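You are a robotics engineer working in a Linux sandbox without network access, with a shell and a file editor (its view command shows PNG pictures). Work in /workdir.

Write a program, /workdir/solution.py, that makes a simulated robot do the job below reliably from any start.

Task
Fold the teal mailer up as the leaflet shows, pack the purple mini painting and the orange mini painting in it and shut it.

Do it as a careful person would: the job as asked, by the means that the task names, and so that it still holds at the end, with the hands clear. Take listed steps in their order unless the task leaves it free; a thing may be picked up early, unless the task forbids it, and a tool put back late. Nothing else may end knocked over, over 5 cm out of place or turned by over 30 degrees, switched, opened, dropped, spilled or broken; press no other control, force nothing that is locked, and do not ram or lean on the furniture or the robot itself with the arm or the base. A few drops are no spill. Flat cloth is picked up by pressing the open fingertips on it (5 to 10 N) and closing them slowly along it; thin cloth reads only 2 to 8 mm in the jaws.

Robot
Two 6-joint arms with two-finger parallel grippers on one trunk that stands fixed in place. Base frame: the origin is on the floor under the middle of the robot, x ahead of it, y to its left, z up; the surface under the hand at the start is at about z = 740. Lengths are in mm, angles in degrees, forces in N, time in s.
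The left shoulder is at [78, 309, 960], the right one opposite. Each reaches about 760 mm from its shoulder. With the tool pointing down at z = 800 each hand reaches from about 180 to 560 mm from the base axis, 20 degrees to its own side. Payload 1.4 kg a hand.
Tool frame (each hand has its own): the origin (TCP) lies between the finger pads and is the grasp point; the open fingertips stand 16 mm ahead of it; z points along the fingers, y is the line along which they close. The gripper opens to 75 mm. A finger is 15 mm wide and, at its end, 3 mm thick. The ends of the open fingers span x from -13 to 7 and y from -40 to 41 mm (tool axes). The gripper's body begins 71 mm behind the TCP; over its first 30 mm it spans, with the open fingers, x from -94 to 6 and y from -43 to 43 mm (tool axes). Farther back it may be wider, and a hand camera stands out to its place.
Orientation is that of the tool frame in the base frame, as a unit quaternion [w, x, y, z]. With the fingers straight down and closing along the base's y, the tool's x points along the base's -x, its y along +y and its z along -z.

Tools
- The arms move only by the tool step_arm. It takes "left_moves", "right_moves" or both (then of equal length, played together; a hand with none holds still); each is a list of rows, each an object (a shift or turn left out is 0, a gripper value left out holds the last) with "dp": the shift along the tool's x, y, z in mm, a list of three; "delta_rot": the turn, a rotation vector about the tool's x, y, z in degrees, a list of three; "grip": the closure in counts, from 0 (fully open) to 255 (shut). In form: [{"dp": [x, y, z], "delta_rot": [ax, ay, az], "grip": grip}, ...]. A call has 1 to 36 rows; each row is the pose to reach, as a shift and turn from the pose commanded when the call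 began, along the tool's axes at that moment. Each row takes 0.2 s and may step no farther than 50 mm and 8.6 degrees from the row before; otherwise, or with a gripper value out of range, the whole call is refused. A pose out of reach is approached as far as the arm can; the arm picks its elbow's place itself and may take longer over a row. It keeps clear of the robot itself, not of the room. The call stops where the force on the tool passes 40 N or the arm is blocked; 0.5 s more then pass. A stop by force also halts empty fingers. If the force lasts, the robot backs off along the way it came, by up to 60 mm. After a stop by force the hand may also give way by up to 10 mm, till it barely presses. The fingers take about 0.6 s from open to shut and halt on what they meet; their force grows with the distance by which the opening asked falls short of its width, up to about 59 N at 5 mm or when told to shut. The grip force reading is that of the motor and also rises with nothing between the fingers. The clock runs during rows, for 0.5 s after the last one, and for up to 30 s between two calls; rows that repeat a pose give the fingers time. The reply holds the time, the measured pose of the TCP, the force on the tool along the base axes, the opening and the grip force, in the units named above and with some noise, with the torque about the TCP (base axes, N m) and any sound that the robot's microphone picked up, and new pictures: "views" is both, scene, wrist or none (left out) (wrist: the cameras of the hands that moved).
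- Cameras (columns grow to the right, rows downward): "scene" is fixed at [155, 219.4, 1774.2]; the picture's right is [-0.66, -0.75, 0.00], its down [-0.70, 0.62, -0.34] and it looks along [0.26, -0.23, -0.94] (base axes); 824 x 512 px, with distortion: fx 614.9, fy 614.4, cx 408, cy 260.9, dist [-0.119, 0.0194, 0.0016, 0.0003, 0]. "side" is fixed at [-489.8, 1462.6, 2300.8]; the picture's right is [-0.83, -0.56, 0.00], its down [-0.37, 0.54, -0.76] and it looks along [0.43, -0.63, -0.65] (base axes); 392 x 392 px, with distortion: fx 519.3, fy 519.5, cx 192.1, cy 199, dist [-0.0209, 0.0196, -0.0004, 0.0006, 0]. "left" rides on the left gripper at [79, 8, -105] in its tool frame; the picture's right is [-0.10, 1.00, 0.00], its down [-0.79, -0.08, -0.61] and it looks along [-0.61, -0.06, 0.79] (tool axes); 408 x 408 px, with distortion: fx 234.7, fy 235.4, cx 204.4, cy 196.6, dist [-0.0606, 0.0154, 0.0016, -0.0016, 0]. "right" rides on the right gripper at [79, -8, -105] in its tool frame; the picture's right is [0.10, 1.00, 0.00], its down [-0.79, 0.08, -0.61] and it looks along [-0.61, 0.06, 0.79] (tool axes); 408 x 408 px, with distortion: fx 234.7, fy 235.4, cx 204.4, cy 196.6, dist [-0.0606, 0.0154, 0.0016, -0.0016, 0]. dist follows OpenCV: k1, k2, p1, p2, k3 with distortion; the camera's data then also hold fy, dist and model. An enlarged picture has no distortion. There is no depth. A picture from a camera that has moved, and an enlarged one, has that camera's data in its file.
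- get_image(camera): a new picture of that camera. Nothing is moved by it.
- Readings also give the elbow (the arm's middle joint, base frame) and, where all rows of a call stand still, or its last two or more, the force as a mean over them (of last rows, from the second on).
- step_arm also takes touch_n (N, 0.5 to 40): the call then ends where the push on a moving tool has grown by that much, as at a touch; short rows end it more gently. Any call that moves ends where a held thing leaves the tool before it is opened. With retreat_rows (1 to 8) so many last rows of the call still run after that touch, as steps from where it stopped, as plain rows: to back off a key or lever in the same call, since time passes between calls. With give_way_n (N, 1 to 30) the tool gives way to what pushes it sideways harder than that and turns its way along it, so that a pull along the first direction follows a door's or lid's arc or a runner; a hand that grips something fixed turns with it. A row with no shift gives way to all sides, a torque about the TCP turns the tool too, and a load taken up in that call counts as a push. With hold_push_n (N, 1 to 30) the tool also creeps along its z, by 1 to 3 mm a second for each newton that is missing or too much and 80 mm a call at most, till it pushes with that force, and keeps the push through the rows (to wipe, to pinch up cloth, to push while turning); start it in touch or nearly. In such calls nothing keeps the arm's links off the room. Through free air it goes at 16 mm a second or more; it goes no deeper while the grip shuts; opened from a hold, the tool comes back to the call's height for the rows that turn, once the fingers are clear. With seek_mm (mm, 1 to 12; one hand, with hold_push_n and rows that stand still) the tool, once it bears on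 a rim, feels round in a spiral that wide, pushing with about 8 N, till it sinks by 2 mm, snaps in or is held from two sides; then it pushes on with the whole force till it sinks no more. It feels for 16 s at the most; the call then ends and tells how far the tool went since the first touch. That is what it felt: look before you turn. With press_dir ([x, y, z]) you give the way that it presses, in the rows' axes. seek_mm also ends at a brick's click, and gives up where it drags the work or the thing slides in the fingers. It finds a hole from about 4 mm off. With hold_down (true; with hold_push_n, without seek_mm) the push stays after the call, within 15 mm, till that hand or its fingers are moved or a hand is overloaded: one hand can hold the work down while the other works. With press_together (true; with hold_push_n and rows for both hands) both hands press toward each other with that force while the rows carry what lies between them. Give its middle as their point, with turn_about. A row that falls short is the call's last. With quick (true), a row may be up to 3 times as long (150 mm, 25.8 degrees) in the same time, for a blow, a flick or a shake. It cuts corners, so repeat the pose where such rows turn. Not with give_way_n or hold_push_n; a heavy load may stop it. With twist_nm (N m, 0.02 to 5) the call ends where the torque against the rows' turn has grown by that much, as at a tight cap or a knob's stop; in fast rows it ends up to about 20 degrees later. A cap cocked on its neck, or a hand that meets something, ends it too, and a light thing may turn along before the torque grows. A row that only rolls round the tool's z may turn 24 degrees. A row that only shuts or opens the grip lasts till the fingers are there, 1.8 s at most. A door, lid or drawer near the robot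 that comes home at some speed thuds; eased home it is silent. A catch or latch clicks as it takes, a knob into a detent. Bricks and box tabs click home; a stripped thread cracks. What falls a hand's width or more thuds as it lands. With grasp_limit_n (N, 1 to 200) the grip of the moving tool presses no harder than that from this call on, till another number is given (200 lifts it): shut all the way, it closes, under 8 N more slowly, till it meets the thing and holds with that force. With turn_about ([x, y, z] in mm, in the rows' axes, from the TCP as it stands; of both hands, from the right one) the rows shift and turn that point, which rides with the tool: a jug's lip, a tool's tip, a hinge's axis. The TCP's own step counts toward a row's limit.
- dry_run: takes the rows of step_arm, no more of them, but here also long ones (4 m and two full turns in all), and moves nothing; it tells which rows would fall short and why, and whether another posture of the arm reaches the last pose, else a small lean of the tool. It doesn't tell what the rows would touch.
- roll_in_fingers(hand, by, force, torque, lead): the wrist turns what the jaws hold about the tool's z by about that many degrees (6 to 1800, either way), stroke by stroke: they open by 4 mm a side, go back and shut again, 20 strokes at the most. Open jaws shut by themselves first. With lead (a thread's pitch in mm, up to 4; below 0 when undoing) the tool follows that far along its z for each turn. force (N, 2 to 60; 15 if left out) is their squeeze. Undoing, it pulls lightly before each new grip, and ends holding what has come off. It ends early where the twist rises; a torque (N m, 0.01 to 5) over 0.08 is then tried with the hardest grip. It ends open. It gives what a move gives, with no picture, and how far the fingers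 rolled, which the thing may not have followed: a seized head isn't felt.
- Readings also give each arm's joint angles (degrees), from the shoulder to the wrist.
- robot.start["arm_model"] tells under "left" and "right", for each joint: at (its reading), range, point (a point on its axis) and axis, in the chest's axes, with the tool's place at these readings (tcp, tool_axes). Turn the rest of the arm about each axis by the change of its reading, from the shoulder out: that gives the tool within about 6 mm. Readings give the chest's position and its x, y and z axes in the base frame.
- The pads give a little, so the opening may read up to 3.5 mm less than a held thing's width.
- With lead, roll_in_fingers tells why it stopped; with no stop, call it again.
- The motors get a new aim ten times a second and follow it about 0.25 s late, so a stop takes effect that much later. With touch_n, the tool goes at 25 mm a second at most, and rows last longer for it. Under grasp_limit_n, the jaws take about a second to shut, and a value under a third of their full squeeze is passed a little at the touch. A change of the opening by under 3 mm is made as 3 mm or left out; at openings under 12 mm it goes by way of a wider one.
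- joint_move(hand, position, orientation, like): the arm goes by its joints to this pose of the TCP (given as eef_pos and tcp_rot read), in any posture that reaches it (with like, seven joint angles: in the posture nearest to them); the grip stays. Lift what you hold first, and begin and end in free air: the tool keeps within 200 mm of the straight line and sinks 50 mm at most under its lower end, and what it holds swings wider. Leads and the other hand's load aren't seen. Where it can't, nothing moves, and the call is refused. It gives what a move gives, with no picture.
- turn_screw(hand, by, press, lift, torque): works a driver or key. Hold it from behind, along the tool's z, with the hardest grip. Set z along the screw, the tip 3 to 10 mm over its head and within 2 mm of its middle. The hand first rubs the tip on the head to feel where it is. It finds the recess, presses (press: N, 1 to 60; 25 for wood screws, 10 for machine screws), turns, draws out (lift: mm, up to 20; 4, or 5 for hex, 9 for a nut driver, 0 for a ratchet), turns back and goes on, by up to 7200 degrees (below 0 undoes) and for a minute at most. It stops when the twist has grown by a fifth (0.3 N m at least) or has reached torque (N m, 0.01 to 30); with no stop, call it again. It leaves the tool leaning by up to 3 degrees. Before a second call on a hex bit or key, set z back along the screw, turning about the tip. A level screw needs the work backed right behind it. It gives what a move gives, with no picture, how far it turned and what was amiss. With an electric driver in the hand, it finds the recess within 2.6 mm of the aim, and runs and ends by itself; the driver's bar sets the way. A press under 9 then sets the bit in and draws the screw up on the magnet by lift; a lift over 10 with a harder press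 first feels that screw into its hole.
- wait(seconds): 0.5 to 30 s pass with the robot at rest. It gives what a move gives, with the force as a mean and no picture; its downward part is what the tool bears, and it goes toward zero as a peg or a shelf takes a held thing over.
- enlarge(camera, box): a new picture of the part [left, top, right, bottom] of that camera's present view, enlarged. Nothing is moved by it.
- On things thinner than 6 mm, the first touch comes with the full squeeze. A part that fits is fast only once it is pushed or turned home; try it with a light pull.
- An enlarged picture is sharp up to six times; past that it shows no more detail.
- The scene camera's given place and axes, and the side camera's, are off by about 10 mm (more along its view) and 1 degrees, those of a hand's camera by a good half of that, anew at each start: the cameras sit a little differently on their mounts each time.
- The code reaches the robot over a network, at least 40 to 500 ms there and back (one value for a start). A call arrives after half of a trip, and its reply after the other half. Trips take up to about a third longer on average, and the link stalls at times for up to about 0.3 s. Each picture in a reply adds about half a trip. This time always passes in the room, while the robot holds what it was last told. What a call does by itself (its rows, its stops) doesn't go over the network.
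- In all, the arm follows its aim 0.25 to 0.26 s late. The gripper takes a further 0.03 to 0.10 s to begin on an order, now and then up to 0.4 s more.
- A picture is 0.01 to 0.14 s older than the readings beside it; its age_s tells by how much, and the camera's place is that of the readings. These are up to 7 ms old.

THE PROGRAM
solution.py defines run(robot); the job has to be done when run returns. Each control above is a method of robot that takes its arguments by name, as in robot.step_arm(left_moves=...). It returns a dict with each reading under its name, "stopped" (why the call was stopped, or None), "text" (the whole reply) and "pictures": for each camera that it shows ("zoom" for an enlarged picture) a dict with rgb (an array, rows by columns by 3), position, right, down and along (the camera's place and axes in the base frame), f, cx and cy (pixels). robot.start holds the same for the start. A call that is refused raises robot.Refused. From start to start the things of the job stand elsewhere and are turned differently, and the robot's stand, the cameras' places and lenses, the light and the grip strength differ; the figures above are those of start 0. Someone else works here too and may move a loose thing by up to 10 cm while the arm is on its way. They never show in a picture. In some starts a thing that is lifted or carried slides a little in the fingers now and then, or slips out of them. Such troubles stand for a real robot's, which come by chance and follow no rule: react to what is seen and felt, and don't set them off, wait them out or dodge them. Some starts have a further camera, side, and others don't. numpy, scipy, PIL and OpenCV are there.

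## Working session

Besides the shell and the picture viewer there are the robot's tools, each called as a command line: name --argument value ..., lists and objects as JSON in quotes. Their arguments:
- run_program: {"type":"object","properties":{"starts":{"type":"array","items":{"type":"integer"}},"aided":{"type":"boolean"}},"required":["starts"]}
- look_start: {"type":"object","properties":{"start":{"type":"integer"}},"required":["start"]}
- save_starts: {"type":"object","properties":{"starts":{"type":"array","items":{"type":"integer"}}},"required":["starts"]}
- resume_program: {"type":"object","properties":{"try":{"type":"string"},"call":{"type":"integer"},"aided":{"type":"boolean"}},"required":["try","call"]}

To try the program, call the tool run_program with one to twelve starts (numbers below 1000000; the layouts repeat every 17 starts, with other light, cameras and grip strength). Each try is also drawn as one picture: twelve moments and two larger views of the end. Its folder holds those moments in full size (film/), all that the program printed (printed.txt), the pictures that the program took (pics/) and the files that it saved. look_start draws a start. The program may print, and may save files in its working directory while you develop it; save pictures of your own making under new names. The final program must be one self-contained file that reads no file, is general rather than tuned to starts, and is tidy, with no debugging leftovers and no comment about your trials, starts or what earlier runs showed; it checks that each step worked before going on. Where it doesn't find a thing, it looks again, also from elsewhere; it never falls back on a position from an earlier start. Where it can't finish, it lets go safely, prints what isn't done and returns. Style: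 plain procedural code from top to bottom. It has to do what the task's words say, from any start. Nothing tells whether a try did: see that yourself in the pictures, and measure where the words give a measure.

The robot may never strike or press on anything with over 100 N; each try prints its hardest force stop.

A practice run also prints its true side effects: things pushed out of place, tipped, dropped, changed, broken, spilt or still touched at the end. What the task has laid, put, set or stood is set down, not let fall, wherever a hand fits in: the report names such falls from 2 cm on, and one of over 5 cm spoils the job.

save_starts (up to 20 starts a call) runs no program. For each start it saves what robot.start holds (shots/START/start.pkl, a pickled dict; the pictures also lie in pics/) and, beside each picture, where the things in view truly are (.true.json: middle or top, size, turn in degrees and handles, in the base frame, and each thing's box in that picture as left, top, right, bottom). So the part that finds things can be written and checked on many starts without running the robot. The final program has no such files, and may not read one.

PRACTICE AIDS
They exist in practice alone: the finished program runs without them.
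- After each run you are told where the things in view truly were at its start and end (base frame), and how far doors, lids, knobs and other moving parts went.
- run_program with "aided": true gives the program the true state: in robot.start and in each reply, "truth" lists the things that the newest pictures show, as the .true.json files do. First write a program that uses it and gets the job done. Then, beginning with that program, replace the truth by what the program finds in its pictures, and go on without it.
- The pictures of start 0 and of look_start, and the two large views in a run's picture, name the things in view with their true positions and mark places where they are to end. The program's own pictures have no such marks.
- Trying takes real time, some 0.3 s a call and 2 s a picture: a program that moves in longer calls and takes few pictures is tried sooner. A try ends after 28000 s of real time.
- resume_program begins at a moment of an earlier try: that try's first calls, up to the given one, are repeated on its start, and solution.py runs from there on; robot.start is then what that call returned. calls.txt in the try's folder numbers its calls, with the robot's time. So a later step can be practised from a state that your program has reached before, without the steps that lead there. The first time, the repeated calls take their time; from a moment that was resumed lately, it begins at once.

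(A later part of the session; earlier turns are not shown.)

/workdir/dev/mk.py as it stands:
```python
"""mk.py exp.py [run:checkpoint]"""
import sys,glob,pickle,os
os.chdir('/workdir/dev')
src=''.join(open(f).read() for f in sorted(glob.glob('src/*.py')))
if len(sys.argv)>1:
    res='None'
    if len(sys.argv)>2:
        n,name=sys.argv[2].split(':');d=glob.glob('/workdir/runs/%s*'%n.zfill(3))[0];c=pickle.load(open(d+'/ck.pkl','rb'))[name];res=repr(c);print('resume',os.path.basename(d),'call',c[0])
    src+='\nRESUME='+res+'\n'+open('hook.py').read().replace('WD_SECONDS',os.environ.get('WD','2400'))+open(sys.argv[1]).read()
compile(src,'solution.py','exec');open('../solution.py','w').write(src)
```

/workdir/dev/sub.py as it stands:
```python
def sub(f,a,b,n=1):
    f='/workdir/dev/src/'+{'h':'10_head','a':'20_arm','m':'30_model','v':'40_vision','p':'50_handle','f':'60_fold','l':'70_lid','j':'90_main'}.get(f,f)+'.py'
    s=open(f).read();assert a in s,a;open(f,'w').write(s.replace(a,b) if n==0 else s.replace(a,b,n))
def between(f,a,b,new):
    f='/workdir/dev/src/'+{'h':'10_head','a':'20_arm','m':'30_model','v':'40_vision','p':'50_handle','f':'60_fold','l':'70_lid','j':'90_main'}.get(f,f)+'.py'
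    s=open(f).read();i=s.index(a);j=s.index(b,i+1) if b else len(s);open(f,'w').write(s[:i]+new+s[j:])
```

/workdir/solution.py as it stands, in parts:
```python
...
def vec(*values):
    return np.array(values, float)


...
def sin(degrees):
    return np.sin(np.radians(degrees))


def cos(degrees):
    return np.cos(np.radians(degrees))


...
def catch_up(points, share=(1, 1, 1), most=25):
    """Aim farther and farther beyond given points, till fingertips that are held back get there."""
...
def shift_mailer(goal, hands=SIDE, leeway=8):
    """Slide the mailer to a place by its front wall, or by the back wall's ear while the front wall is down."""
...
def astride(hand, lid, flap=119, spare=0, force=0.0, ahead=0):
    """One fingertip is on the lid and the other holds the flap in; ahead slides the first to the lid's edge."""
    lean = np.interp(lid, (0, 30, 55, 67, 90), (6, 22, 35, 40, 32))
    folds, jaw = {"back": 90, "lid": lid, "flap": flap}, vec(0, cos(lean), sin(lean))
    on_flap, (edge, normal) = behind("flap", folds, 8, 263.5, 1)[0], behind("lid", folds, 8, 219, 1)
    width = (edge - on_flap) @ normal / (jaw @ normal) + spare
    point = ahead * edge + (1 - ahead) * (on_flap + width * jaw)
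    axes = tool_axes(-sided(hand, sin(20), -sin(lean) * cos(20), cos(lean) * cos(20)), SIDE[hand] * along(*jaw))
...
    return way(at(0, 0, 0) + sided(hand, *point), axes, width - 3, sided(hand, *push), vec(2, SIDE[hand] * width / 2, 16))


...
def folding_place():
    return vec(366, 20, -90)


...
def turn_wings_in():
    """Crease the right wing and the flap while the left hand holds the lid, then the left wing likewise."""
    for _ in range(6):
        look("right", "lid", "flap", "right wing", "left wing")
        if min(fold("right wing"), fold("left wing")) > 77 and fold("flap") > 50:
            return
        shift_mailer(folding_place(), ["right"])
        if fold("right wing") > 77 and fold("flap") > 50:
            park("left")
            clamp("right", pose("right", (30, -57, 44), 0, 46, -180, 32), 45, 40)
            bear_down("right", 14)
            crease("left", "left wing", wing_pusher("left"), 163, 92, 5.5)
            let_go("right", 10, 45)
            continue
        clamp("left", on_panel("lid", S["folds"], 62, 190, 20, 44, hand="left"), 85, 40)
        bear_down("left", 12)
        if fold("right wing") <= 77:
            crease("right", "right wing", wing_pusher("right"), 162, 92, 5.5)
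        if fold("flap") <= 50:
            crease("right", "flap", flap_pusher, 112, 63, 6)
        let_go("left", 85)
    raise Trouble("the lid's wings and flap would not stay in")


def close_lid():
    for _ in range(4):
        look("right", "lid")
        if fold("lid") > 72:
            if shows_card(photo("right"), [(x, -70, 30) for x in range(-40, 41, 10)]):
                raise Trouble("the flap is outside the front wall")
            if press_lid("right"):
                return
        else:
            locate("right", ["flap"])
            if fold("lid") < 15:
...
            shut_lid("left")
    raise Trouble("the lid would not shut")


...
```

```bash
cd /workdir/runs; d=$(ls -d 08*_start37 | tail -1); cat $d/log.txt | sed 's/LBE=.*LLW/LLW/; s/LOW.* L=/L=/; s/RBE.*RLW/RLW/; s/ROW.*TF/TF/' | cut -c1-300 | sed -n '5,50p'
```

```text
   t1339 l [ -5.3  74.2 187.6] e[ 2.7 12.7 22.6] o35.0/0.0
  T1339 astride box [372.0, 14.0, 741.0] -93.0 0 BW=89 FW=89 LFE=90 LIW=98 LLW=90 LOW=90 LWTp=81 RLW=94 TF=83
[8:F1.0 e3,9,22][8:F1.0 e3,8,20][8:F0.9 e3,7,20][17:F1.2 e4,7,20][17:F1.4 e4,6,19][17:F1.5 e4,5,19][26:F1.7 e6,3,16][26:F1.8 e6,2,14][26:F1.9 e6,1,14][36:F2.0 e6,-1,11][36:F2.0 e6,-3,10][45:F1.9 e6,-6,6][54:F1.1 e5,-10,-5]   t1352 l [ -3.3 -17.8 111.9] e[ 4.7 -9.9 -5.5] o38.4/1.2
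  T1352 54 box [372.0, 14.0, 741.0] -93.0 0 BW=91 FW=89 LLW=90 L=60 RLW=94 TF=98
[60:F0.6 e5,-11,-3][66:F0.3 e3,-11,-4]   t1354 l [ -4.7 -23.3  96.5] e[  3.3 -10.7  -4.1] o38.8/2.1
  T1354 66 box [372.0, 14.0, 741.0] -93.0 0 BW=91 FW=91 LLW=90 L=71 RLW=94 TF=92
[69:F1.0 e-1,-0,-1][76:F1.0 e-1,1,0][83:F1.2 e-1,2,2]   t1358 l [ -9.2 -39.6  83.2] e[-1.2  2.1  1.7] o54.7/0.2
  T1358 83 box [372.0, 14.0, 741.0] -93.0 0 BW=91 FW=91 LLW=90 L=81 RLW=94 TF=65
  T1365 rest box [372.0, 15.0, 741.0] -93.0 0 BW=91 FW=91 LLW=90 L=41 RLW=94 TF=64
  see [363.2  25.8 -90.7] {'lid': 42}
  T1376 seen box [372.0, 15.0, 741.0] -93.0 0 BW=91 FW=91 LLW=90 L=41 RLW=94 TF=64
   t1396 l [-16.   -1.7 130.4] e[-8.  -5.5 -4.7] o36.0/0.5
  T1396 astride box [373.0, 16.0, 741.0] -94.0 0 BW=88 FW=91 LLW=90 L=52 RLW=94 TF=103
[48:F0.4 e-8,-8,-8][49:F0.0 e-8,-7,-8][50:F0.0 e-8,-6,-7][52:F0.0 e-6,-5,-6][53:F0.0 e-5,-4,-7][54:F0.0 e-4,-4,-6]   t1401 l [-12.5 -11.8 111. ] e[-4.5 -3.9 -6.3] o36.0/1.2
  T1401 54 box [374.0, 16.0, 741.0] -94.0 0 BW=89 FW=91 LLW=90 L=62 RLW=94 TF=105
[60:F0.5 e-5,-3,-6][66:F0.1 e-5,-2,-5]   t1404 l [-13.1 -14.8  95.2] e[-5.1 -2.2 -5.5] o39.8/0.5
  T1404 66 box [374.0, 16.0, 741.0] -94.0 0 BW=89 FW=90 LLW=90 L=72 RLW=94 TF=105
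[69:F0.9 e-3,-0,-1][76:F0.8 e-3,1,-1][83:F1.0 e-0,3,2]   t1408 l [ -8.1 -39.1  83.8] e[-0.1  2.6  2.3] o54.7/0.7
  T1408 83 box [374.0, 16.0, 741.0] -94.0 0 BW=90 FW=90 LLW=90 L=81 RLW=94 TF=97
  T1415 rest box [374.0, 16.0, 741.0] -94.0 0 BW=91 FW=90 LLW=90 L=81 RLW=94 TF=97
  see [365.7  26.2 -91.8] {'lid': 89}
  T1426 seen box [374.0, 16.0, 741.0] -94.0 0 BW=91 FW=90 LLW=90 L=81 RLW=94 TF=97
   t1439 r [  2.9 -45.9  62.5] e[ 2.9  0.1 -5.5] o0.0/46.4
  T1439 pressed box [374.0, 16.0, 741.0] -94.0 0 BW=91 FW=90 LLW=90 L=92 RLW=94 TF=88
  T1443 rest box [374.0, 16.0, 741.0] -94.0 0 BW=91 FW=90 LLW=90 L=92 RLW=94 TF=88
== ck s14 871 t1443
===== shutting the lid real 175 cpu 5 
the mailer is folded, packed and shut
```

```bash
cd /workdir/dev; rm -f ../solution.py; python3 - <<'EOF'
from sub import *
sub('l','''    push = force * normal + (1 - ahead) * np.interp(flap, (70, 119), (0, FLAPF)) * vec(0, sin(lid), -cos(lid))
''','''    spring = np.interp(flap, (70, 119), (0, 1)) * np.interp(lid, (20, 54, 69), (2.2, .6, 0))
    push = force * normal + spring * vec(0, sin(lid), -cos(lid))
''')
sub('l','''    catch_up({hand: astride(hand, start)["point"]}, (0, 0, 1), 10) if CATCH else 0
''','')
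sub('j','''                shift_mailer(folding_place(), ["right"])
            shut_lid''','''                shift_mailer(folding_place(), ["right"], leeway=25)
            shut_lid''')
EOF
grep -n "FLAPF\|CATCH" src/*; echo "" > x0.py; WD=20000 python3 mk.py x0.py; cp -r src src_bak_$(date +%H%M)
```

```text
(no output)
```

run_program --starts '[41,26,28,29,30,54,36,40]' --aided true

```text
start 41: the program ran to its end; ended at 1944 s after 974 calls; force stops 0; side effects: none; picture: runs/088_start41/film.png
truly, at the start (base frame, mm): teal mailer middle [323.0, 199.0, 741.0], turned -108.0 degrees; purple mini painting middle [353.0, -182.0, 749.0], turned -9.0 degrees; teal mailer inside top [327.0, 198.0, 743.0], turned -108.0 degrees; orange mini painting middle [553.0, -90.0, 749.0], turned 62.0 degrees; teal mailer front wall middle [239.0, 225.0, 741.0], turned to 0.0 degrees (shut 90.0, open 0.0); teal mailer back wall middle [407.0, 172.0, 741.0], turned to -0.0 degrees (shut 90.0, open 0.0); teal mailer left outer wall middle [359.0, 313.0, 741.0], turned to -0.0 degrees (shut 90.0, open 0.0); teal mailer left front ear middle [273.0, 330.0, 741.0], turned to -0.0 degrees (shut 90.0, open 0.0); teal mailer left back ear middle [439.0, 277.0, 741.0], turned to 0.0 degrees (shut 90.0, open 0.0); teal mailer right inner wall middle [265.0, 19.0, 741.0], turned to 0.0 degrees (shut 90.0, open 0.0); teal mailer left wall top middle [370.0, 347.0, 741.0], turned to 0.0 degrees (shut 90.0, open 0.0); teal mailer right outer wall middle [286.0, 85.0, 741.0], turned to -0.0 degrees (shut 90.0, open 0.0); teal mailer right wall top middle [276.0, 51.0, 741.0], turned to 0.0 degrees (shut 90.0, open 0.0); teal mailer right front ear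 middle [207.0, 120.0, 741.0], turned to -0.0 degrees (shut 90.0, open 0.0); teal mailer right back ear middle [372.0, 68.0, 741.0], turned to 0.0 degrees (shut 90.0, open 0.0); teal mailer left inner wall middle [380.0, 379.0, 741.0], turned to 0.0 degrees (shut 90.0, open 0.0)
truly, at the end (base frame, mm): teal mailer middle [366.0, 21.0, 741.0], turned -91.0 degrees; purple mini painting middle [366.0, 4.0, 752.0], turned 86.0 degrees; teal mailer inside top [370.0, 20.0, 743.0], turned -91.0 degrees; orange mini painting middle [364.0, 9.0, 770.0], turned 85.0 degrees; teal mailer right wall top middle [364.0, -65.0, 805.0], turned to 80.5 degrees (shut 90.0, open 0.0); teal mailer right front ear middle [332.0, -64.0, 772.0], turned to 89.5 degrees (shut 90.0, open 0.0); teal mailer right outer wall middle [364.0, -68.0, 773.0], turned to 89.6 degrees (shut 90.0, open 0.0); teal mailer right inner wall middle [364.0, -61.0, 775.0], turned to 98.7 degrees (shut 90.0, open 0.0); teal mailer right lid wing middle [365.0, -53.0, 779.0], turned to 97.6 degrees (shut 90.0, open 0.0); teal mailer left wall top middle [368.0, 106.0, 805.0], turned to 84.9 degrees (shut 90.0, open 0.0); teal mailer right back ear middle [395.0, -65.0, 771.0], turned to 89.5 degrees (shut 90.0, open 0.0); teal mailer left front ear middle [336.0, 106.0, 772.0], turned to 89.5 degrees (shut 90.0, open 0.0); teal mailer left outer wall middle [368.0, 109.0, 773.0], turned to 89.6 degrees (shut 90.0, open 0.0); teal mailer left inner wall middle [368.0, 102.0, 774.0], turned to 94.5 degrees (shut 90.0, open 0.0); teal mailer left lid wing middle [369.0, 97.0, 779.0], turned to 91.7 degrees (shut 90.0, open 0.0); teal mailer left back ear middle [399.0, 105.0, 771.0], turned to 89.5 degrees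 (shut 90.0, open 0.0)
truly, parts that move: teal mailer front wall turns from 90 (shut) to 0 (open) degrees: 0 at the start, 0 to 138.6 on the way, 89.3 at the end; teal mailer back wall turns from 90 (shut) to 0 (open) degrees: -0 at the start, -0.6 to 129.8 on the way, 91.1 at the end; teal mailer left outer wall turns from 90 (shut) to 0 (open) degrees: -0 at the start, -0.1 to 90.5 on the way, 89.6 at the end; teal mailer left front ear turns from 90 (shut) to 0 (open) degrees: -0 at the start, -7.6 to 165.7 on the way, 89.5 at the end; teal mailer left back ear turns from 90 (shut) to 0 (open) degrees: 0 at the start, -3.2 to 159.5 on the way, 89.5 at the end; teal mailer right inner wall turns from 90 (shut) to 0 (open) degrees: 0 at the start, 0 to 106.7 on the way, 98.7 at the end; teal mailer left wall top turns from 90 (shut) to 0 (open) degrees: 0 at the start, 0 to 98.9 on the way, 84.9 at the end; teal mailer right outer wall turns from 90 (shut) to 0 (open) degrees: -0 at the start, -6.5 to 92.1 on the way, 89.6 at the end
the mailer is folded, packed and shut

start 26: the program ran to its end; ended at 1650 s after 812 calls; force stops 1, the hardest at 40 N; side effects: none; picture: runs/088_start26/film.png
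truly, at the start (base frame, mm): teal mailer middle [358.0, 193.0, 741.0], turned -69.0 degrees; purple mini painting middle [413.0, -178.0, 749.0], turned -68.0 degrees; teal mailer inside top [362.0, 195.0, 743.0], turned -69.0 degrees; orange mini painting middle [555.0, -48.0, 749.0], turned -26.0 degrees; teal mailer left outer wall middle [316.0, 305.0, 741.0], turned to -0.0 degrees (shut 90.0, open 0.0); teal mailer front wall middle [276.0, 162.0, 741.0], turned to 0.0 degrees (shut 90.0, open 0.0); teal mailer left front ear middle [238.0, 265.0, 741.0], turned to -0.0 degrees (shut 90.0, open 0.0); teal mailer left wall top middle [304.0, 338.0, 741.0], turned to 0.0 degrees (shut 90.0, open 0.0); teal mailer back wall middle [441.0, 224.0, 741.0], turned to -0.0 degrees (shut 90.0, open 0.0); teal mailer left back ear middle [401.0, 327.0, 741.0], turned to 0.0 degrees (shut 90.0, open 0.0); teal mailer left inner wall middle [292.0, 370.0, 741.0], turned to 0.0 degrees (shut 90.0, open 0.0); teal mailer right outer wall middle [401.0, 81.0, 741.0], turned to -0.0 degrees (shut 90.0, open 0.0); teal mailer right front ear middle [316.0, 60.0, 741.0], turned to -0.0 degrees (shut 90.0, open 0.0); teal mailer right back ear middle [478.0, 121.0, 741.0], turned to 0.0 degrees (shut 90.0, open 0.0); teal mailer lid middle [522.0, 255.0, 741.0], turned to -0.0 degrees (shut 90.0, open 0.0); teal mailer left lid wing middle [486.0, 349.0, 741.0], turned to 0.0 degrees (shut 90.0, open 0.0)
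truly, at the end (base frame, mm): teal mailer middle [358.0, 30.0, 741.0], turned -88.0 degrees; purple mini painting middle [281.0, -337.0, 749.0], turned -1.0 degrees; teal mailer inside top [362.0, 30.0, 743.0], turned -88.0 degrees; orange mini painting middle [509.0, -336.0, 749.0], turned -1.0 degrees; teal mailer right wall top middle [363.0, -99.0, 793.0], turned to 26.4 degrees (shut 90.0, open 0.0); teal mailer right inner wall middle [362.0, -74.0, 814.0], turned to 69.5 degrees (shut 90.0, open 0.0); teal mailer left inner wall middle [352.0, 219.0, 743.0], turned to 0.1 degrees (shut 90.0, open 0.0); teal mailer left lid wing middle [431.0, 133.0, 858.0], turned to -0.4 degrees (shut 90.0, open 0.0); teal mailer right lid wing middle [437.0, -68.0, 858.0], turned to -0.2 degrees (shut 90.0, open 0.0); teal mailer left wall top middle [354.0, 185.0, 742.0], turned to 0.7 degrees (shut 90.0, open 0.0); teal mailer right outer wall middle [362.0, -78.0, 766.0], turned to 50.3 degrees (shut 90.0, open 0.0); teal mailer right front ear middle [325.0, -56.0, 775.0], turned to 90.0 degrees (shut 90.0, open 0.0); teal mailer left front ear middle [319.0, 111.0, 775.0], turned to 97.4 degrees (shut 90.0, open 0.0); teal mailer left outer wall middle [355.0, 150.0, 742.0], turned to 0.5 degrees (shut 90.0, open 0.0); teal mailer right back ear middle [398.0, -56.0, 775.0], turned to 84.1 degrees (shut 90.0, open 0.0); teal mailer left back ear middle [393.0, 116.0, 775.0], turned to 90.2 degrees (shut 90.0, open 0.0)
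truly, parts that move: teal mailer left outer wall turns from 90 (shut) to 0 (open) degrees: -0 at the start, -0.1 to 7 on the way, 0.5 at the end; teal mailer front wall turns from 90 (shut) to 0 (open) degrees: 0 at the start, 0 to 136.2 on the way, 80.9 at the end; teal mailer left front ear turns from 90 (shut) to 0 (open) degrees: -0 at the start, -3.2 to 167.7 on the way, 97.4 at the end; teal mailer left wall top turns from 90 (shut) to 0 (open) degrees: 0 at the start, 0 to 2.9 on the way, 0.7 at the end; teal mailer back wall turns from 90 (shut) to 0 (open) degrees: -0 at the start, -0.2 to 102.3 on the way, 80.2 at the end; teal mailer left back ear turns from 90 (shut) to 0 (open) degrees: 0 at the start, -4.9 to 155.5 on the way, 90.2 at the end; teal mailer left inner wall turns from 90 (shut) to 0 (open) degrees: 0 at the start, 0 to 0.1 on the way, 0.1 at the end; teal mailer right outer wall turns from 90 (shut) to 0 (open) degrees: -0 at the start, -6.3 to 91.8 on the way, 50.3 at the end
trying again, as a move was cut short: stopped in row 2 (right hand): the force on the tool passed its limit at 40 N (the readings are from after the stop); the commanded pose is now the measured one
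trying again, as a move was cut short: out of reach
trying again, as a move was cut short: out of reach
while freeing the right hand, a move was cut short: out of reach
stopped, as a panel would not give way

start 28: the program ran to its end; ended at 1335 s after 783 calls; force stops 0; side effects: none; picture: runs/088_start28/film.png
truly, at the start (base frame, mm): teal mailer middle [405.0, 61.0, 741.0], turned -70.0 degrees; purple mini painting middle [314.0, -186.0, 749.0], turned -115.0 degrees; teal mailer inside top [409.0, 62.0, 743.0], turned -70.0 degrees; orange mini painting middle [477.0, -279.0, 749.0], turned 2.0 degrees; teal mailer right front ear middle [362.0, -72.0, 741.0], turned to -0.0 degrees (shut 90.0, open 0.0); teal mailer right inner wall middle [471.0, -117.0, 741.0], turned to 0.0 degrees (shut 90.0, open 0.0); teal mailer right wall top middle [459.0, -84.0, 741.0], turned to 0.0 degrees (shut 90.0, open 0.0); teal mailer right outer wall middle [447.0, -52.0, 741.0], turned to -0.0 degrees (shut 90.0, open 0.0); teal mailer front wall middle [323.0, 30.0, 741.0], turned to 0.0 degrees (shut 90.0, open 0.0); teal mailer left inner wall middle [339.0, 238.0, 741.0], turned to 0.0 degrees (shut 90.0, open 0.0); teal mailer right back ear middle [524.0, -12.0, 741.0], turned to 0.0 degrees (shut 90.0, open 0.0); teal mailer left wall top middle [351.0, 206.0, 741.0], turned to 0.0 degrees (shut 90.0, open 0.0); teal mailer left back ear middle [448.0, 194.0, 741.0], turned to 0.0 degrees (shut 90.0, open 0.0); teal mailer left outer wall middle [363.0, 173.0, 741.0], turned to -0.0 degrees (shut 90.0, open 0.0); teal mailer back wall middle [488.0, 91.0, 741.0], turned to -0.0 degrees (shut 90.0, open 0.0); teal mailer left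 lid wing middle [534.0, 216.0, 741.0], turned to 0.0 degrees (shut 90.0, open 0.0)
truly, at the end (base frame, mm): teal mailer middle [355.0, 15.0, 741.0], turned -92.0 degrees; purple mini painting middle [352.0, 2.0, 752.0], turned -92.0 degrees; teal mailer inside top [359.0, 15.0, 743.0], turned -92.0 degrees; orange mini painting middle [353.0, 1.0, 770.0], turned 88.0 degrees; teal mailer right wall top middle [352.0, -70.0, 805.0], turned to 80.5 degrees (shut 90.0, open 0.0); teal mailer right front ear middle [320.0, -68.0, 772.0], turned to 89.5 degrees (shut 90.0, open 0.0); teal mailer right outer wall middle [352.0, -73.0, 773.0], turned to 89.6 degrees (shut 90.0, open 0.0); teal mailer right inner wall middle [352.0, -66.0, 775.0], turned to 98.8 degrees (shut 90.0, open 0.0); teal mailer right lid wing middle [353.0, -61.0, 779.0], turned to 91.3 degrees (shut 90.0, open 0.0); teal mailer left wall top middle [359.0, 100.0, 805.0], turned to 80.8 degrees (shut 90.0, open 0.0); teal mailer right back ear middle [383.0, -71.0, 771.0], turned to 89.5 degrees (shut 90.0, open 0.0); teal mailer left front ear middle [327.0, 102.0, 772.0], turned to 89.5 degrees (shut 90.0, open 0.0); teal mailer left outer wall middle [359.0, 104.0, 773.0], turned to 89.6 degrees (shut 90.0, open 0.0); teal mailer left inner wall middle [359.0, 97.0, 775.0], turned to 98.5 degrees (shut 90.0, open 0.0); teal mailer left lid wing middle [360.0, 92.0, 779.0], turned to 89.4 degrees (shut 90.0, open 0.0); teal mailer left back ear middle [390.0, 99.0, 771.0], turned to 89.5 degrees (shut 90.0, open 0.0)
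truly, parts that move: teal mailer right front ear turns from 90 (shut) to 0 (open) degrees: -0 at the start, -7.8 to 156.6 on the way, 89.5 at the end; teal mailer right inner wall turns from 90 (shut) to 0 (open) degrees: 0 at the start, 0 to 107.4 on the way, 98.8 at the end; teal mailer right wall top turns from 90 (shut) to 0 (open) degrees: 0 at the start, 0 to 92 on the way, 80.5 at the end; teal mailer right outer wall turns from 90 (shut) to 0 (open) degrees: -0 at the start, -9 to 91.3 on the way, 89.6 at the end; teal mailer front wall turns from 90 (shut) to 0 (open) degrees: 0 at the start, 0 to 138.7 on the way, 89.3 at the end; teal mailer left inner wall turns from 90 (shut) to 0 (open) degrees: 0 at the start, 0 to 105.3 on the way, 98.5 at the end; teal mailer right back ear turns from 90 (shut) to 0 (open) degrees: 0 at the start, -6.9 to 145.2 on the way, 89.5 at the end; teal mailer left wall top turns from 90 (shut) to 0 (open) degrees: 0 at the start, 0 to 98.3 on the way, 80.8 at the end
the mailer is folded, packed and shut

start 29: the program ran to its end; ended at 1639 s after 850 calls; force stops 0; side effects: none; picture: runs/088_start29/film.png
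truly, at the start (base frame, mm): teal mailer middle [307.0, 132.0, 741.0], turned -55.0 degrees; purple mini painting middle [292.0, -189.0, 749.0], turned 66.0 degrees; teal mailer inside top [310.0, 135.0, 743.0], turned -55.0 degrees; orange mini painting middle [410.0, -179.0, 749.0], turned 63.0 degrees; teal mailer back wall middle [379.0, 183.0, 741.0], turned to -0.0 degrees (shut 90.0, open 0.0); teal mailer left back ear middle [315.0, 272.0, 741.0], turned to 0.0 degrees (shut 90.0, open 0.0); teal mailer right front ear middle [300.0, -8.0, 741.0], turned to -0.0 degrees (shut 90.0, open 0.0); teal mailer left outer wall middle [238.0, 230.0, 741.0], turned to -0.0 degrees (shut 90.0, open 0.0); teal mailer lid middle [450.0, 233.0, 741.0], turned to -0.0 degrees (shut 90.0, open 0.0); teal mailer right inner wall middle [416.0, -22.0, 741.0], turned to 0.0 degrees (shut 90.0, open 0.0); teal mailer right wall top middle [396.0, 6.0, 741.0], turned to 0.0 degrees (shut 90.0, open 0.0); teal mailer left wall top middle [218.0, 259.0, 741.0], turned to 0.0 degrees (shut 90.0, open 0.0); teal mailer left lid wing middle [392.0, 315.0, 741.0], turned to 0.0 degrees (shut 90.0, open 0.0); teal mailer right back ear middle [441.0, 92.0, 741.0], turned to 0.0 degrees (shut 90.0, open 0.0); teal mailer front wall middle [236.0, 82.0, 741.0], turned to 0.0 degrees (shut 90.0, open 0.0); teal mailer right outer wall middle [376.0, 34.0, 741.0], turned to -0.0 degrees (shut 90.0, open 0.0)
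truly, at the end (base frame, mm): teal mailer middle [357.0, 38.0, 741.0], turned -90.0 degrees; purple mini painting middle [355.0, 19.0, 752.0], turned 89.0 degrees; teal mailer inside top [361.0, 38.0, 743.0], turned -90.0 degrees; orange mini painting middle [352.0, 23.0, 770.0], turned 87.0 degrees; teal mailer right wall top middle [357.0, -47.0, 805.0], turned to 81.0 degrees (shut 90.0, open 0.0); teal mailer right front ear middle [325.0, -47.0, 772.0], turned to 89.5 degrees (shut 90.0, open 0.0); teal mailer right outer wall middle [357.0, -50.0, 773.0], turned to 89.6 degrees (shut 90.0, open 0.0); teal mailer right inner wall middle [357.0, -43.0, 775.0], turned to 98.2 degrees (shut 90.0, open 0.0); teal mailer right lid wing middle [358.0, -37.0, 779.0], turned to 95.7 degrees (shut 90.0, open 0.0); teal mailer left wall top middle [357.0, 123.0, 805.0], turned to 81.6 degrees (shut 90.0, open 0.0); teal mailer right back ear middle [388.0, -47.0, 771.0], turned to 89.5 degrees (shut 90.0, open 0.0); teal mailer left front ear middle [325.0, 123.0, 772.0], turned to 89.5 degrees (shut 90.0, open 0.0); teal mailer left outer wall middle [357.0, 127.0, 773.0], turned to 89.6 degrees (shut 90.0, open 0.0); teal mailer left inner wall middle [357.0, 119.0, 775.0], turned to 97.7 degrees (shut 90.0, open 0.0); teal mailer left lid wing middle [358.0, 114.0, 779.0], turned to 91.8 degrees (shut 90.0, open 0.0); teal mailer left back ear middle [388.0, 123.0, 771.0], turned to 89.5 degrees (shut 90.0, open 0.0)
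truly, parts that move: teal mailer back wall turns from 90 (shut) to 0 (open) degrees: -0 at the start, -0.8 to 124.9 on the way, 91.2 at the end; teal mailer left back ear turns from 90 (shut) to 0 (open) degrees: 0 at the start, -6.2 to 156.8 on the way, 89.5 at the end; teal mailer right front ear turns from 90 (shut) to 0 (open) degrees: -0 at the start, -8.4 to 156.1 on the way, 89.5 at the end; teal mailer left outer wall turns from 90 (shut) to 0 (open) degrees: -0 at the start, -0.1 to 90.5 on the way, 89.6 at the end; teal mailer lid turns from 90 (shut) to 0 (open) degrees: -0 at the start, -4.7 to 91.3 on the way, 91.3 at the end; teal mailer right inner wall turns from 90 (shut) to 0 (open) degrees: 0 at the start, 0 to 105.7 on the way, 98.2 at the end; teal mailer right wall top turns from 90 (shut) to 0 (open) degrees: 0 at the start, 0 to 94.4 on the way, 81 at the end; teal mailer left wall top turns from 90 (shut) to 0 (open) degrees: 0 at the start, 0 to 99 on the way, 81.6 at the end
trying again, as a move was cut short: out of reach
while freeing the right hand, a move was cut short: out of reach
the mailer is folded, packed and shut

start 30: the program ran to its end; ended at 1596 s after 911 calls; force stops 0; side effects: none; picture: runs/088_start30/film.png
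truly, at the start (base frame, mm): teal mailer middle [406.0, 162.0, 741.0], turned -101.0 degrees; purple mini painting middle [425.0, -284.0, 749.0], turned -94.0 degrees; teal mailer inside top [410.0, 161.0, 743.0], turned -101.0 degrees; orange mini painting middle [561.0, -176.0, 749.0], turned 108.0 degrees; teal mailer right front ear middle [300.0, 70.0, 741.0], turned to -0.0 degrees (shut 90.0, open 0.0); teal mailer front wall middle [320.0, 179.0, 741.0], turned to 0.0 degrees (shut 90.0, open 0.0); teal mailer right outer wall middle [383.0, 44.0, 741.0], turned to -0.0 degrees (shut 90.0, open 0.0); teal mailer right wall top middle [376.0, 10.0, 741.0], turned to 0.0 degrees (shut 90.0, open 0.0); teal mailer right inner wall middle [369.0, -24.0, 741.0], turned to 0.0 degrees (shut 90.0, open 0.0); teal mailer right back ear middle [470.0, 37.0, 741.0], turned to 0.0 degrees (shut 90.0, open 0.0); teal mailer left front ear middle [342.0, 286.0, 741.0], turned to -0.0 degrees (shut 90.0, open 0.0); teal mailer back wall middle [492.0, 145.0, 741.0], turned to -0.0 degrees (shut 90.0, open 0.0); teal mailer left outer wall middle [429.0, 279.0, 741.0], turned to -0.0 degrees (shut 90.0, open 0.0); teal mailer left wall top middle [436.0, 314.0, 741.0], turned to 0.0 degrees (shut 90.0, open 0.0); teal mailer left back ear middle [512.0, 253.0, 741.0], turned to 0.0 degrees (shut 90.0, open 0.0); teal mailer right lid wing middle [558.0, 29.0, 741.0], turned to 0.0 degrees (shut 90.0, open 0.0)
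truly, at the end (base frame, mm): teal mailer middle [361.0, 30.0, 741.0], turned -89.0 degrees; purple mini painting middle [354.0, 18.0, 752.0], turned -90.0 degrees; teal mailer inside top [365.0, 30.0, 743.0], turned -89.0 degrees; orange mini painting middle [352.0, 17.0, 770.0], turned 90.0 degrees; teal mailer right wall top middle [362.0, -56.0, 805.0], turned to 80.4 degrees (shut 90.0, open 0.0); teal mailer right front ear middle [330.0, -56.0, 772.0], turned to 89.5 degrees (shut 90.0, open 0.0); teal mailer left wall top middle [359.0, 115.0, 805.0], turned to 80.4 degrees (shut 90.0, open 0.0); teal mailer right outer wall middle [362.0, -59.0, 773.0], turned to 89.6 degrees (shut 90.0, open 0.0); teal mailer right inner wall middle [362.0, -52.0, 775.0], turned to 98.8 degrees (shut 90.0, open 0.0); teal mailer right lid wing middle [363.0, -47.0, 779.0], turned to 91.5 degrees (shut 90.0, open 0.0); teal mailer left front ear middle [328.0, 114.0, 772.0], turned to 89.5 degrees (shut 90.0, open 0.0); teal mailer right back ear middle [393.0, -55.0, 771.0], turned to 89.5 degrees (shut 90.0, open 0.0); teal mailer left outer wall middle [359.0, 118.0, 773.0], turned to 89.6 degrees (shut 90.0, open 0.0); teal mailer left inner wall middle [360.0, 111.0, 775.0], turned to 98.9 degrees (shut 90.0, open 0.0); teal mailer left lid wing middle [361.0, 105.0, 779.0], turned to 92.8 degrees (shut 90.0, open 0.0); teal mailer left back ear middle [390.0, 115.0, 771.0], turned to 89.5 degrees (shut 90.0, open 0.0)
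truly, parts that move: teal mailer right front ear turns from 90 (shut) to 0 (open) degrees: -0 at the start, -5.5 to 152.6 on the way, 89.5 at the end; teal mailer front wall turns from 90 (shut) to 0 (open) degrees: 0 at the start, 0 to 137.5 on the way, 89.3 at the end; teal mailer right outer wall turns from 90 (shut) to 0 (open) degrees: -0 at the start, -7 to 91.5 on the way, 89.6 at the end; teal mailer right wall top turns from 90 (shut) to 0 (open) degrees: 0 at the start, 0 to 91.7 on the way, 80.4 at the end; teal mailer right inner wall turns from 90 (shut) to 0 (open) degrees: 0 at the start, 0 to 106.2 on the way, 98.8 at the end; teal mailer right back ear turns from 90 (shut) to 0 (open) degrees: 0 at the start, -4.3 to 145.7 on the way, 89.5 at the end; teal mailer left front ear turns from 90 (shut) to 0 (open) degrees: -0 at the start, -5.5 to 159.5 on the way, 89.5 at the end; teal mailer back wall turns from 90 (shut) to 0 (open) degrees: -0 at the start, -0.5 to 103.8 on the way, 91.1 at the end
the mailer is folded, packed and shut

start 54: the program ran to its end; ended at 1490 s after 872 calls; force stops 0; side effects: none; picture: runs/088_start54/film.png
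truly, at the start (base frame, mm): teal mailer middle [306.0, 155.0, 741.0], turned -166.0 degrees; purple mini painting middle [208.0, -163.0, 749.0], turned -17.0 degrees; teal mailer inside top [307.0, 152.0, 743.0], turned -166.0 degrees; orange mini painting middle [463.0, -170.0, 749.0], turned 66.0 degrees; teal mailer tuck flap middle [370.0, -94.0, 741.0], turned to -0.0 degrees (shut 90.0, open 0.0); teal mailer back wall middle [328.0, 70.0, 741.0], turned to -0.0 degrees (shut 90.0, open 0.0); teal mailer right lid wing middle [252.0, -39.0, 741.0], turned to 0.0 degrees (shut 90.0, open 0.0); teal mailer lid middle [349.0, -14.0, 741.0], turned to -0.0 degrees (shut 90.0, open 0.0); teal mailer front wall middle [284.0, 240.0, 741.0], turned to 0.0 degrees (shut 90.0, open 0.0); teal mailer right outer wall middle [190.0, 126.0, 741.0], turned to -0.0 degrees (shut 90.0, open 0.0); teal mailer left outer wall middle [422.0, 185.0, 741.0], turned to -0.0 degrees (shut 90.0, open 0.0); teal mailer right back ear middle [221.0, 44.0, 741.0], turned to 0.0 degrees (shut 90.0, open 0.0); teal mailer left back ear middle [434.0, 99.0, 741.0], turned to 0.0 degrees (shut 90.0, open 0.0); teal mailer right front ear middle [178.0, 212.0, 741.0], turned to -0.0 degrees (shut 90.0, open 0.0); teal mailer left front ear middle [391.0, 267.0, 741.0], turned to -0.0 degrees (shut 90.0, open 0.0); teal mailer right wall top middle [156.0, 117.0, 741.0], turned to -0.0 degrees (shut 90.0, open 0.0)
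truly, at the end (base frame, mm): teal mailer middle [376.0, 13.0, 741.0], turned -93.0 degrees; purple mini painting middle [379.0, 0.0, 752.0], turned 87.0 degrees; teal mailer inside top [380.0, 13.0, 743.0], turned -93.0 degrees; orange mini painting middle [387.0, 35.0, 770.0], turned 86.0 degrees; teal mailer right wall top middle [371.0, -72.0, 805.0], turned to 80.5 degrees (shut 90.0, open 0.0); teal mailer right front ear middle [339.0, -70.0, 772.0], turned to 89.5 degrees (shut 90.0, open 0.0); teal mailer right outer wall middle [371.0, -75.0, 773.0], turned to 89.6 degrees (shut 90.0, open 0.0); teal mailer right inner wall middle [371.0, -68.0, 775.0], turned to 98.8 degrees (shut 90.0, open 0.0); teal mailer left wall top middle [380.0, 98.0, 805.0], turned to 80.9 degrees (shut 90.0, open 0.0); teal mailer right lid wing middle [373.0, -48.0, 785.0], turned to 133.3 degrees (shut 90.0, open 0.0); teal mailer right back ear middle [402.0, -74.0, 771.0], turned to 89.5 degrees (shut 90.0, open 0.0); teal mailer left front ear middle [348.0, 100.0, 772.0], turned to 89.5 degrees (shut 90.0, open 0.0); teal mailer left outer wall middle [380.0, 101.0, 773.0], turned to 89.6 degrees (shut 90.0, open 0.0); teal mailer left inner wall middle [380.0, 94.0, 775.0], turned to 98.3 degrees (shut 90.0, open 0.0); teal mailer left lid wing middle [381.0, 90.0, 779.0], turned to 89.1 degrees (shut 90.0, open 0.0); teal mailer left back ear middle [411.0, 96.0, 771.0], turned to 89.5 degrees (shut 90.0, open 0.0)
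truly, parts that move: teal mailer tuck flap turns from 90 (shut) to 0 (open) degrees: -0 at the start, -0.5 to 114.7 on the way, 88.4 at the end; teal mailer back wall turns from 90 (shut) to 0 (open) degrees: -0 at the start, -0.8 to 127.6 on the way, 90.8 at the end; teal mailer right lid wing turns from 90 (shut) to 0 (open) degrees: 0 at the start, -10.8 to 170.3 on the way, 133.3 at the end; teal mailer lid turns from 90 (shut) to 0 (open) degrees: -0 at the start, -4.1 to 91.3 on the way, 91.2 at the end; teal mailer front wall turns from 90 (shut) to 0 (open) degrees: 0 at the start, 0 to 138.4 on the way, 89.2 at the end; teal mailer right outer wall turns from 90 (shut) to 0 (open) degrees: -0 at the start, -10.3 to 91.7 on the way, 89.6 at the end; teal mailer left outer wall turns from 90 (shut) to 0 (open) degrees: -0 at the start, -0.1 to 90.5 on the way, 89.6 at the end; teal mailer right back ear turns from 90 (shut) to 0 (open) degrees: 0 at the start, -4.3 to 147.4 on the way, 89.5 at the end
the mailer is folded, packed and shut

start 36: the program ran to its end; ended at 1671 s after 886 calls; force stops 1, the hardest at 40 N; side effects: none; picture: runs/088_start36/film.png
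truly, at the start (base frame, mm): teal mailer middle [400.0, 217.0, 741.0], turned -26.0 degrees; purple mini painting middle [334.0, -202.0, 749.0], turned -55.0 degrees; teal mailer inside top [402.0, 221.0, 743.0], turned -26.0 degrees; orange mini painting middle [577.0, -33.0, 749.0], turned 76.0 degrees; teal mailer left outer wall middle [292.0, 269.0, 741.0], turned to -0.0 degrees (shut 90.0, open 0.0); teal mailer left front ear middle [264.0, 187.0, 741.0], turned to -0.0 degrees (shut 90.0, open 0.0); teal mailer left wall top middle [261.0, 284.0, 741.0], turned to -0.0 degrees (shut 90.0, open 0.0); teal mailer front wall middle [362.0, 138.0, 741.0], turned to 0.0 degrees (shut 90.0, open 0.0); teal mailer left inner wall middle [230.0, 299.0, 741.0], turned to -0.0 degrees (shut 90.0, open 0.0); teal mailer left back ear middle [339.0, 343.0, 741.0], turned to 0.0 degrees (shut 90.0, open 0.0); teal mailer back wall middle [439.0, 296.0, 741.0], turned to -0.0 degrees (shut 90.0, open 0.0); teal mailer left lid wing middle [386.0, 418.0, 741.0], turned to 0.0 degrees (shut 90.0, open 0.0); teal mailer right front ear middle [462.0, 91.0, 741.0], turned to -0.0 degrees (shut 90.0, open 0.0); teal mailer right outer wall middle [509.0, 165.0, 741.0], turned to -0.0 degrees (shut 90.0, open 0.0); teal mailer lid middle [476.0, 374.0, 741.0], turned to -0.0 degrees (shut 90.0, open 0.0); teal mailer right back ear middle [537.0, 247.0, 741.0], turned to 0.0 degrees (shut 90.0, open 0.0)
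truly, at the end (base frame, mm): teal mailer middle [364.0, 24.0, 741.0], turned -90.0 degrees; purple mini painting middle [360.0, 12.0, 752.0], turned 90.0 degrees; teal mailer inside top [368.0, 24.0, 743.0], turned -90.0 degrees; orange mini painting middle [359.0, 10.0, 770.0], turned 89.0 degrees; teal mailer right wall top middle [364.0, -61.0, 805.0], turned to 80.5 degrees (shut 90.0, open 0.0); teal mailer right front ear middle [332.0, -61.0, 772.0], turned to 89.5 degrees (shut 90.0, open 0.0); teal mailer right outer wall middle [364.0, -65.0, 773.0], turned to 89.6 degrees (shut 90.0, open 0.0); teal mailer right inner wall middle [364.0, -58.0, 775.0], turned to 98.7 degrees (shut 90.0, open 0.0); teal mailer right lid wing middle [365.0, -51.0, 779.0], turned to 94.2 degrees (shut 90.0, open 0.0); teal mailer left wall top middle [364.0, 109.0, 805.0], turned to 83.9 degrees (shut 90.0, open 0.0); teal mailer right back ear middle [395.0, -61.0, 771.0], turned to 89.5 degrees (shut 90.0, open 0.0); teal mailer left front ear middle [332.0, 109.0, 772.0], turned to 89.5 degrees (shut 90.0, open 0.0); teal mailer left outer wall middle [364.0, 112.0, 773.0], turned to 89.6 degrees (shut 90.0, open 0.0); teal mailer left inner wall middle [364.0, 105.0, 774.0], turned to 95.4 degrees (shut 90.0, open 0.0); teal mailer left lid wing middle [365.0, 101.0, 779.0], turned to 90.9 degrees (shut 90.0, open 0.0); teal mailer left back ear middle [395.0, 109.0, 771.0], turned to 89.5 degrees (shut 90.0, open 0.0)
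truly, parts that move: teal mailer left outer wall turns from 90 (shut) to 0 (open) degrees: -0 at the start, -0.1 to 90.5 on the way, 89.6 at the end; teal mailer left front ear turns from 90 (shut) to 0 (open) degrees: -0 at the start, -5.6 to 162.3 on the way, 89.5 at the end; teal mailer left wall top turns from 90 (shut) to 0 (open) degrees: -0 at the start, -0 to 99 on the way, 83.9 at the end; teal mailer front wall turns from 90 (shut) to 0 (open) degrees: 0 at the start, 0 to 137.6 on the way, 89.3 at the end; teal mailer left inner wall turns from 90 (shut) to 0 (open) degrees: -0 at the start, -0 to 103.3 on the way, 95.4 at the end; teal mailer left back ear turns from 90 (shut) to 0 (open) degrees: 0 at the start, -5 to 160.8 on the way, 89.5 at the end; teal mailer back wall turns from 90 (shut) to 0 (open) degrees: -0 at the start, -0.3 to 123 on the way, 91.2 at the end; teal mailer left lid wing turns from 90 (shut) to 0 (open) degrees: 0 at the start, 0 to 156.1 on the way, 90.9 at the end
trying again, as a move was cut short: stopped in row 2 (left hand): the force on the tool passed its limit at 40 N (the readings are from after the stop); the commanded pose is now the measured one
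the mailer is folded, packed and shut

start 40: the program ran to its end; ended at 1448 s after 677 calls; force stops 0; side effects: none; picture: runs/088_start40/film.png
truly, at the start (base frame, mm): teal mailer middle [454.0, 139.0, 741.0], turned 49.0 degrees; purple mini painting middle [551.0, -137.0, 749.0], turned 64.0 degrees; teal mailer inside top [451.0, 141.0, 743.0], turned 49.0 degrees; orange mini painting middle [407.0, -123.0, 749.0], turned 76.0 degrees; teal mailer left inner wall middle [330.0, -4.0, 741.0], turned to 0.0 degrees (shut 90.0, open 0.0); teal mailer left wall top middle [352.0, 22.0, 741.0], turned to 0.0 degrees (shut 90.0, open 0.0); teal mailer tuck flap middle [260.0, 308.0, 741.0], turned to -0.0 degrees (shut 90.0, open 0.0); teal mailer left outer wall middle [375.0, 48.0, 741.0], turned to -0.0 degrees (shut 90.0, open 0.0); teal mailer right lid wing middle [388.0, 329.0, 741.0], turned to 0.0 degrees (shut 90.0, open 0.0); teal mailer left front ear middle [447.0, -1.0, 741.0], turned to -0.0 degrees (shut 90.0, open 0.0); teal mailer left back ear middle [317.0, 113.0, 741.0], turned to 0.0 degrees (shut 90.0, open 0.0); teal mailer lid middle [323.0, 253.0, 741.0], turned to -0.0 degrees (shut 90.0, open 0.0); teal mailer left lid wing middle [256.0, 178.0, 741.0], turned to 0.0 degrees (shut 90.0, open 0.0); teal mailer right back ear middle [461.0, 279.0, 741.0], turned to 0.0 degrees (shut 90.0, open 0.0); teal mailer back wall middle [388.0, 197.0, 741.0], turned to -0.0 degrees (shut 90.0, open 0.0); teal mailer front wall middle [520.0, 81.0, 741.0], turned to 0.0 degrees (shut 90.0, open 0.0)
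truly, at the end (base frame, mm): teal mailer middle [379.0, 23.0, 741.0], turned -90.0 degrees; purple mini painting middle [332.0, -333.0, 749.0], turned 0.0 degrees; teal mailer inside top [383.0, 23.0, 743.0], turned -90.0 degrees; orange mini painting middle [526.0, -335.0, 749.0], turned 0.0 degrees; teal mailer right lid wing middle [440.0, -77.0, 860.0], turned to -9.0 degrees (shut 90.0, open 0.0); teal mailer left inner wall middle [379.0, 212.0, 743.0], turned to 0.1 degrees (shut 90.0, open 0.0); teal mailer right wall top middle [379.0, -62.0, 806.0], turned to 69.6 degrees (shut 90.0, open 0.0); teal mailer left lid wing middle [437.0, 123.0, 860.0], turned to 0.1 degrees (shut 90.0, open 0.0); teal mailer right front ear middle [345.0, -62.0, 773.0], turned to 89.5 degrees (shut 90.0, open 0.0); teal mailer left wall top middle [379.0, 178.0, 742.0], turned to 1.1 degrees (shut 90.0, open 0.0); teal mailer right outer wall middle [379.0, -65.0, 773.0], turned to 89.8 degrees (shut 90.0, open 0.0); teal mailer right inner wall middle [379.0, -58.0, 776.0], turned to 108.4 degrees (shut 90.0, open 0.0); teal mailer left front ear middle [345.0, 107.0, 773.0], turned to 90.9 degrees (shut 90.0, open 0.0); teal mailer right back ear middle [411.0, -62.0, 772.0], turned to 89.5 degrees (shut 90.0, open 0.0); teal mailer left outer wall middle [379.0, 143.0, 742.0], turned to 0.6 degrees (shut 90.0, open 0.0); teal mailer tuck flap middle [438.0, 23.0, 942.0], turned to -0.9 degrees (shut 90.0, open 0.0)
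truly, parts that move: teal mailer left inner wall turns from 90 (shut) to 0 (open) degrees: 0 at the start, 0 to 0.1 on the way, 0.1 at the end; teal mailer left wall top turns from 90 (shut) to 0 (open) degrees: 0 at the start, 0 to 2.6 on the way, 1.1 at the end; teal mailer tuck flap turns from 90 (shut) to 0 (open) degrees: -0 at the start, -1.4 to -0 on the way, -0.9 at the end; teal mailer left outer wall turns from 90 (shut) to 0 (open) degrees: -0 at the start, -0.1 to 5.5 on the way, 0.6 at the end; teal mailer right lid wing turns from 90 (shut) to 0 (open) degrees: 0 at the start, -26.8 to 0.2 on the way, -9 at the end; teal mailer left front ear turns from 90 (shut) to 0 (open) degrees: -0 at the start, -20.4 to 156.1 on the way, 90.9 at the end; teal mailer left back ear turns from 90 (shut) to 0 (open) degrees: 0 at the start, -6.7 to 161.4 on the way, 94 at the end; teal mailer lid turns from 90 (shut) to 0 (open) degrees: -0 at the start, -3 to 12.3 on the way, 1 at the end
trying again, as the left arm can't reach a waypoint
trying again, as the left arm can't reach a waypoint
trying again, as the left arm can't reach a waypoint
stopped, as the left arm can't reach a waypoint
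```

```bash
cd /workdir/runs; F='s/ LBE=[-0-9]*//; s/ LFE=[-0-9]*//; s/ box / /'; echo "## 40"; sed -n '/ck s8/,$p' 088_start40/log.txt | sed "$F" | cut -c1-400 | head -34
```

```text
## 40
== ck s8 548 t1181
===== folding the left ears in real 1184 cpu 52 
  see [368.8  22.6 -91. ] {'front': 73, 'back': 62}
  T1191 seen [381.0, 22.0, 742.0] -91.0 0 BW=61 FW=73 RBE=95 RFE=87 RLW=-9
   t1219 r [ 87.4  50.5 114.6] e[-1.7  5.4 -4. ] o0.0/34.8
  T1219 held [379.0, 22.0, 743.0] -91.0 2 BW=92 FW=92 L=4 RBE=95 RFE=87 RLW=-7
  see [367.   23.1 -91. ] {'front': 87, 'back': 79}
  T1238 seen [379.0, 22.0, 741.0] -91.0 0 BW=81 FW=86 RBE=95 RFE=87 RLW=-9
   t1263 l [-80.   68.1 151.7] e[-1.2  1.1 -3.2] o2.4/30.7
  T1263 tipped [376.0, 24.0, 753.0] -90.0 7 BW=84 FW=86 LOW=6 RBE=95 RFE=87 RLW=-9
[46:F1.0 e-4,4,-9][58:F0.2 e-3,5,-7][70:F0.0 e-1,5,-9][81:F0.0 e-1,6,-8][93:F0.0 e-1,5,-7][105:F0.0 e-3,3,-6][117:F0.0 e-3,3,-4][128:F0.0 e-2,4,-7][140:F0.0 e1,4,-10][152:F0.0 e-1,5,-5]   t1285 r [57.3 -9.8 86.2] e[-0.8  5.2 -5.4] o57.8/0.0
  T1285 passed [378.0, 25.0, 741.0] -90.0 0 BW=84 FW=85 LOW=5 RBE=97 RFE=101 RIW=11 RLW=-9 ROW=91 RWTp=55
[164:F0.0 e-2,7,-3][176:F0.0 e-2,9,-2][188:F0.0 e-2,9,-1][200:F0.0 e-2,9,-0][212:F0.0 e-3,10,-0][223:F0.0 e-3,9,2][235:F0.0 e-4,8,2][247:F0.1 e-4,8,3][259:F0.3 e-4,7,3]   t1300 r [62.9 -3.3 27.6] e[-4.4  6.7  3.4] o24.6/2.9
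  T1300 rolled [378.0, 25.0, 741.0] -91.0 0 BW=88 FW=86 LOW=5 L=6 RBE=93 RFE=90 RIW=60 RLW=-9 ROW=90 RWTp=99
   t1307 r [85.1 -2.6 26.4] e[0.1 5.4 5.4] o9.4/23.0
  T1307 squeezed [378.0, 25.0, 741.0] -91.0 0 BW=88 FW=86 LOW=5 L=5 RBE=90 RFE=90 RIW=110 RLW=-9 ROW=90 RWTp=70
   t1322 r [ 73.7 -28.3  39. ] e[-10.4 -13.7 -28. ] o0.0/35.1
  T1322 pressed [379.0, 24.0, 741.0] -90.0 0 BW=89 FW=86 LOW=5 L=5 RBE=90 RFE=90 RIW=109 RLW=-9 ROW=90 RWTp=70
  T1333 rest [379.0, 23.0, 741.0] -90.0 0 BW=89 FW=86 LOW=5 RBE=90 RFE=90 RIW=108 RLW=-9 ROW=90 RWTp=70
  see [ 365.3   22.1 -271. ] {'front': 68, 'back': 93}
  T1343 seen [379.0, 23.0, 741.0] -90.0 0 BW=89 FW=86 LOW=5 RBE=90 RFE=90 RIW=108 RLW=-9 ROW=90 RWTp=70
trying again, as the left arm can't reach a waypoint
  see [ 365.4   22.1 -271. ] {'front': 67, 'back': 93}
  T1372 seen [379.0, 23.0, 741.0] -90.0 0 BW=89 FW=86 RBE=90 RFE=90 RIW=108 RLW=-9 ROW=90 RWTp=70
trying again, as the left arm can't reach a waypoint
  see [ 365.4   22.2 -271. ] {'front': 67, 'back': 93}
  T1399 seen [379.0, 23.0, 741.0] -90.0 0 BW=89 FW=86 RBE=90 RFE=90 RIW=108 RLW=-9 ROW=90 RWTp=70
trying again, as the left arm can't reach a waypoint
  see [ 365.4   22.2 -271. ] {'front': 67, 'back': 93}
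  T1426 seen [379.0, 23.0, 741.0] -90.0 0 BW=89 FW=86 RBE=90 RFE=90 RIW=108 RLW=-9 ROW=90 RWTp=70
stopped, as the left arm can't reach a waypoint
not done: locking the right side; locking the left side; packing the purple painting; packing the orange painting; folding the wings and the flap in; shutting the lid
```

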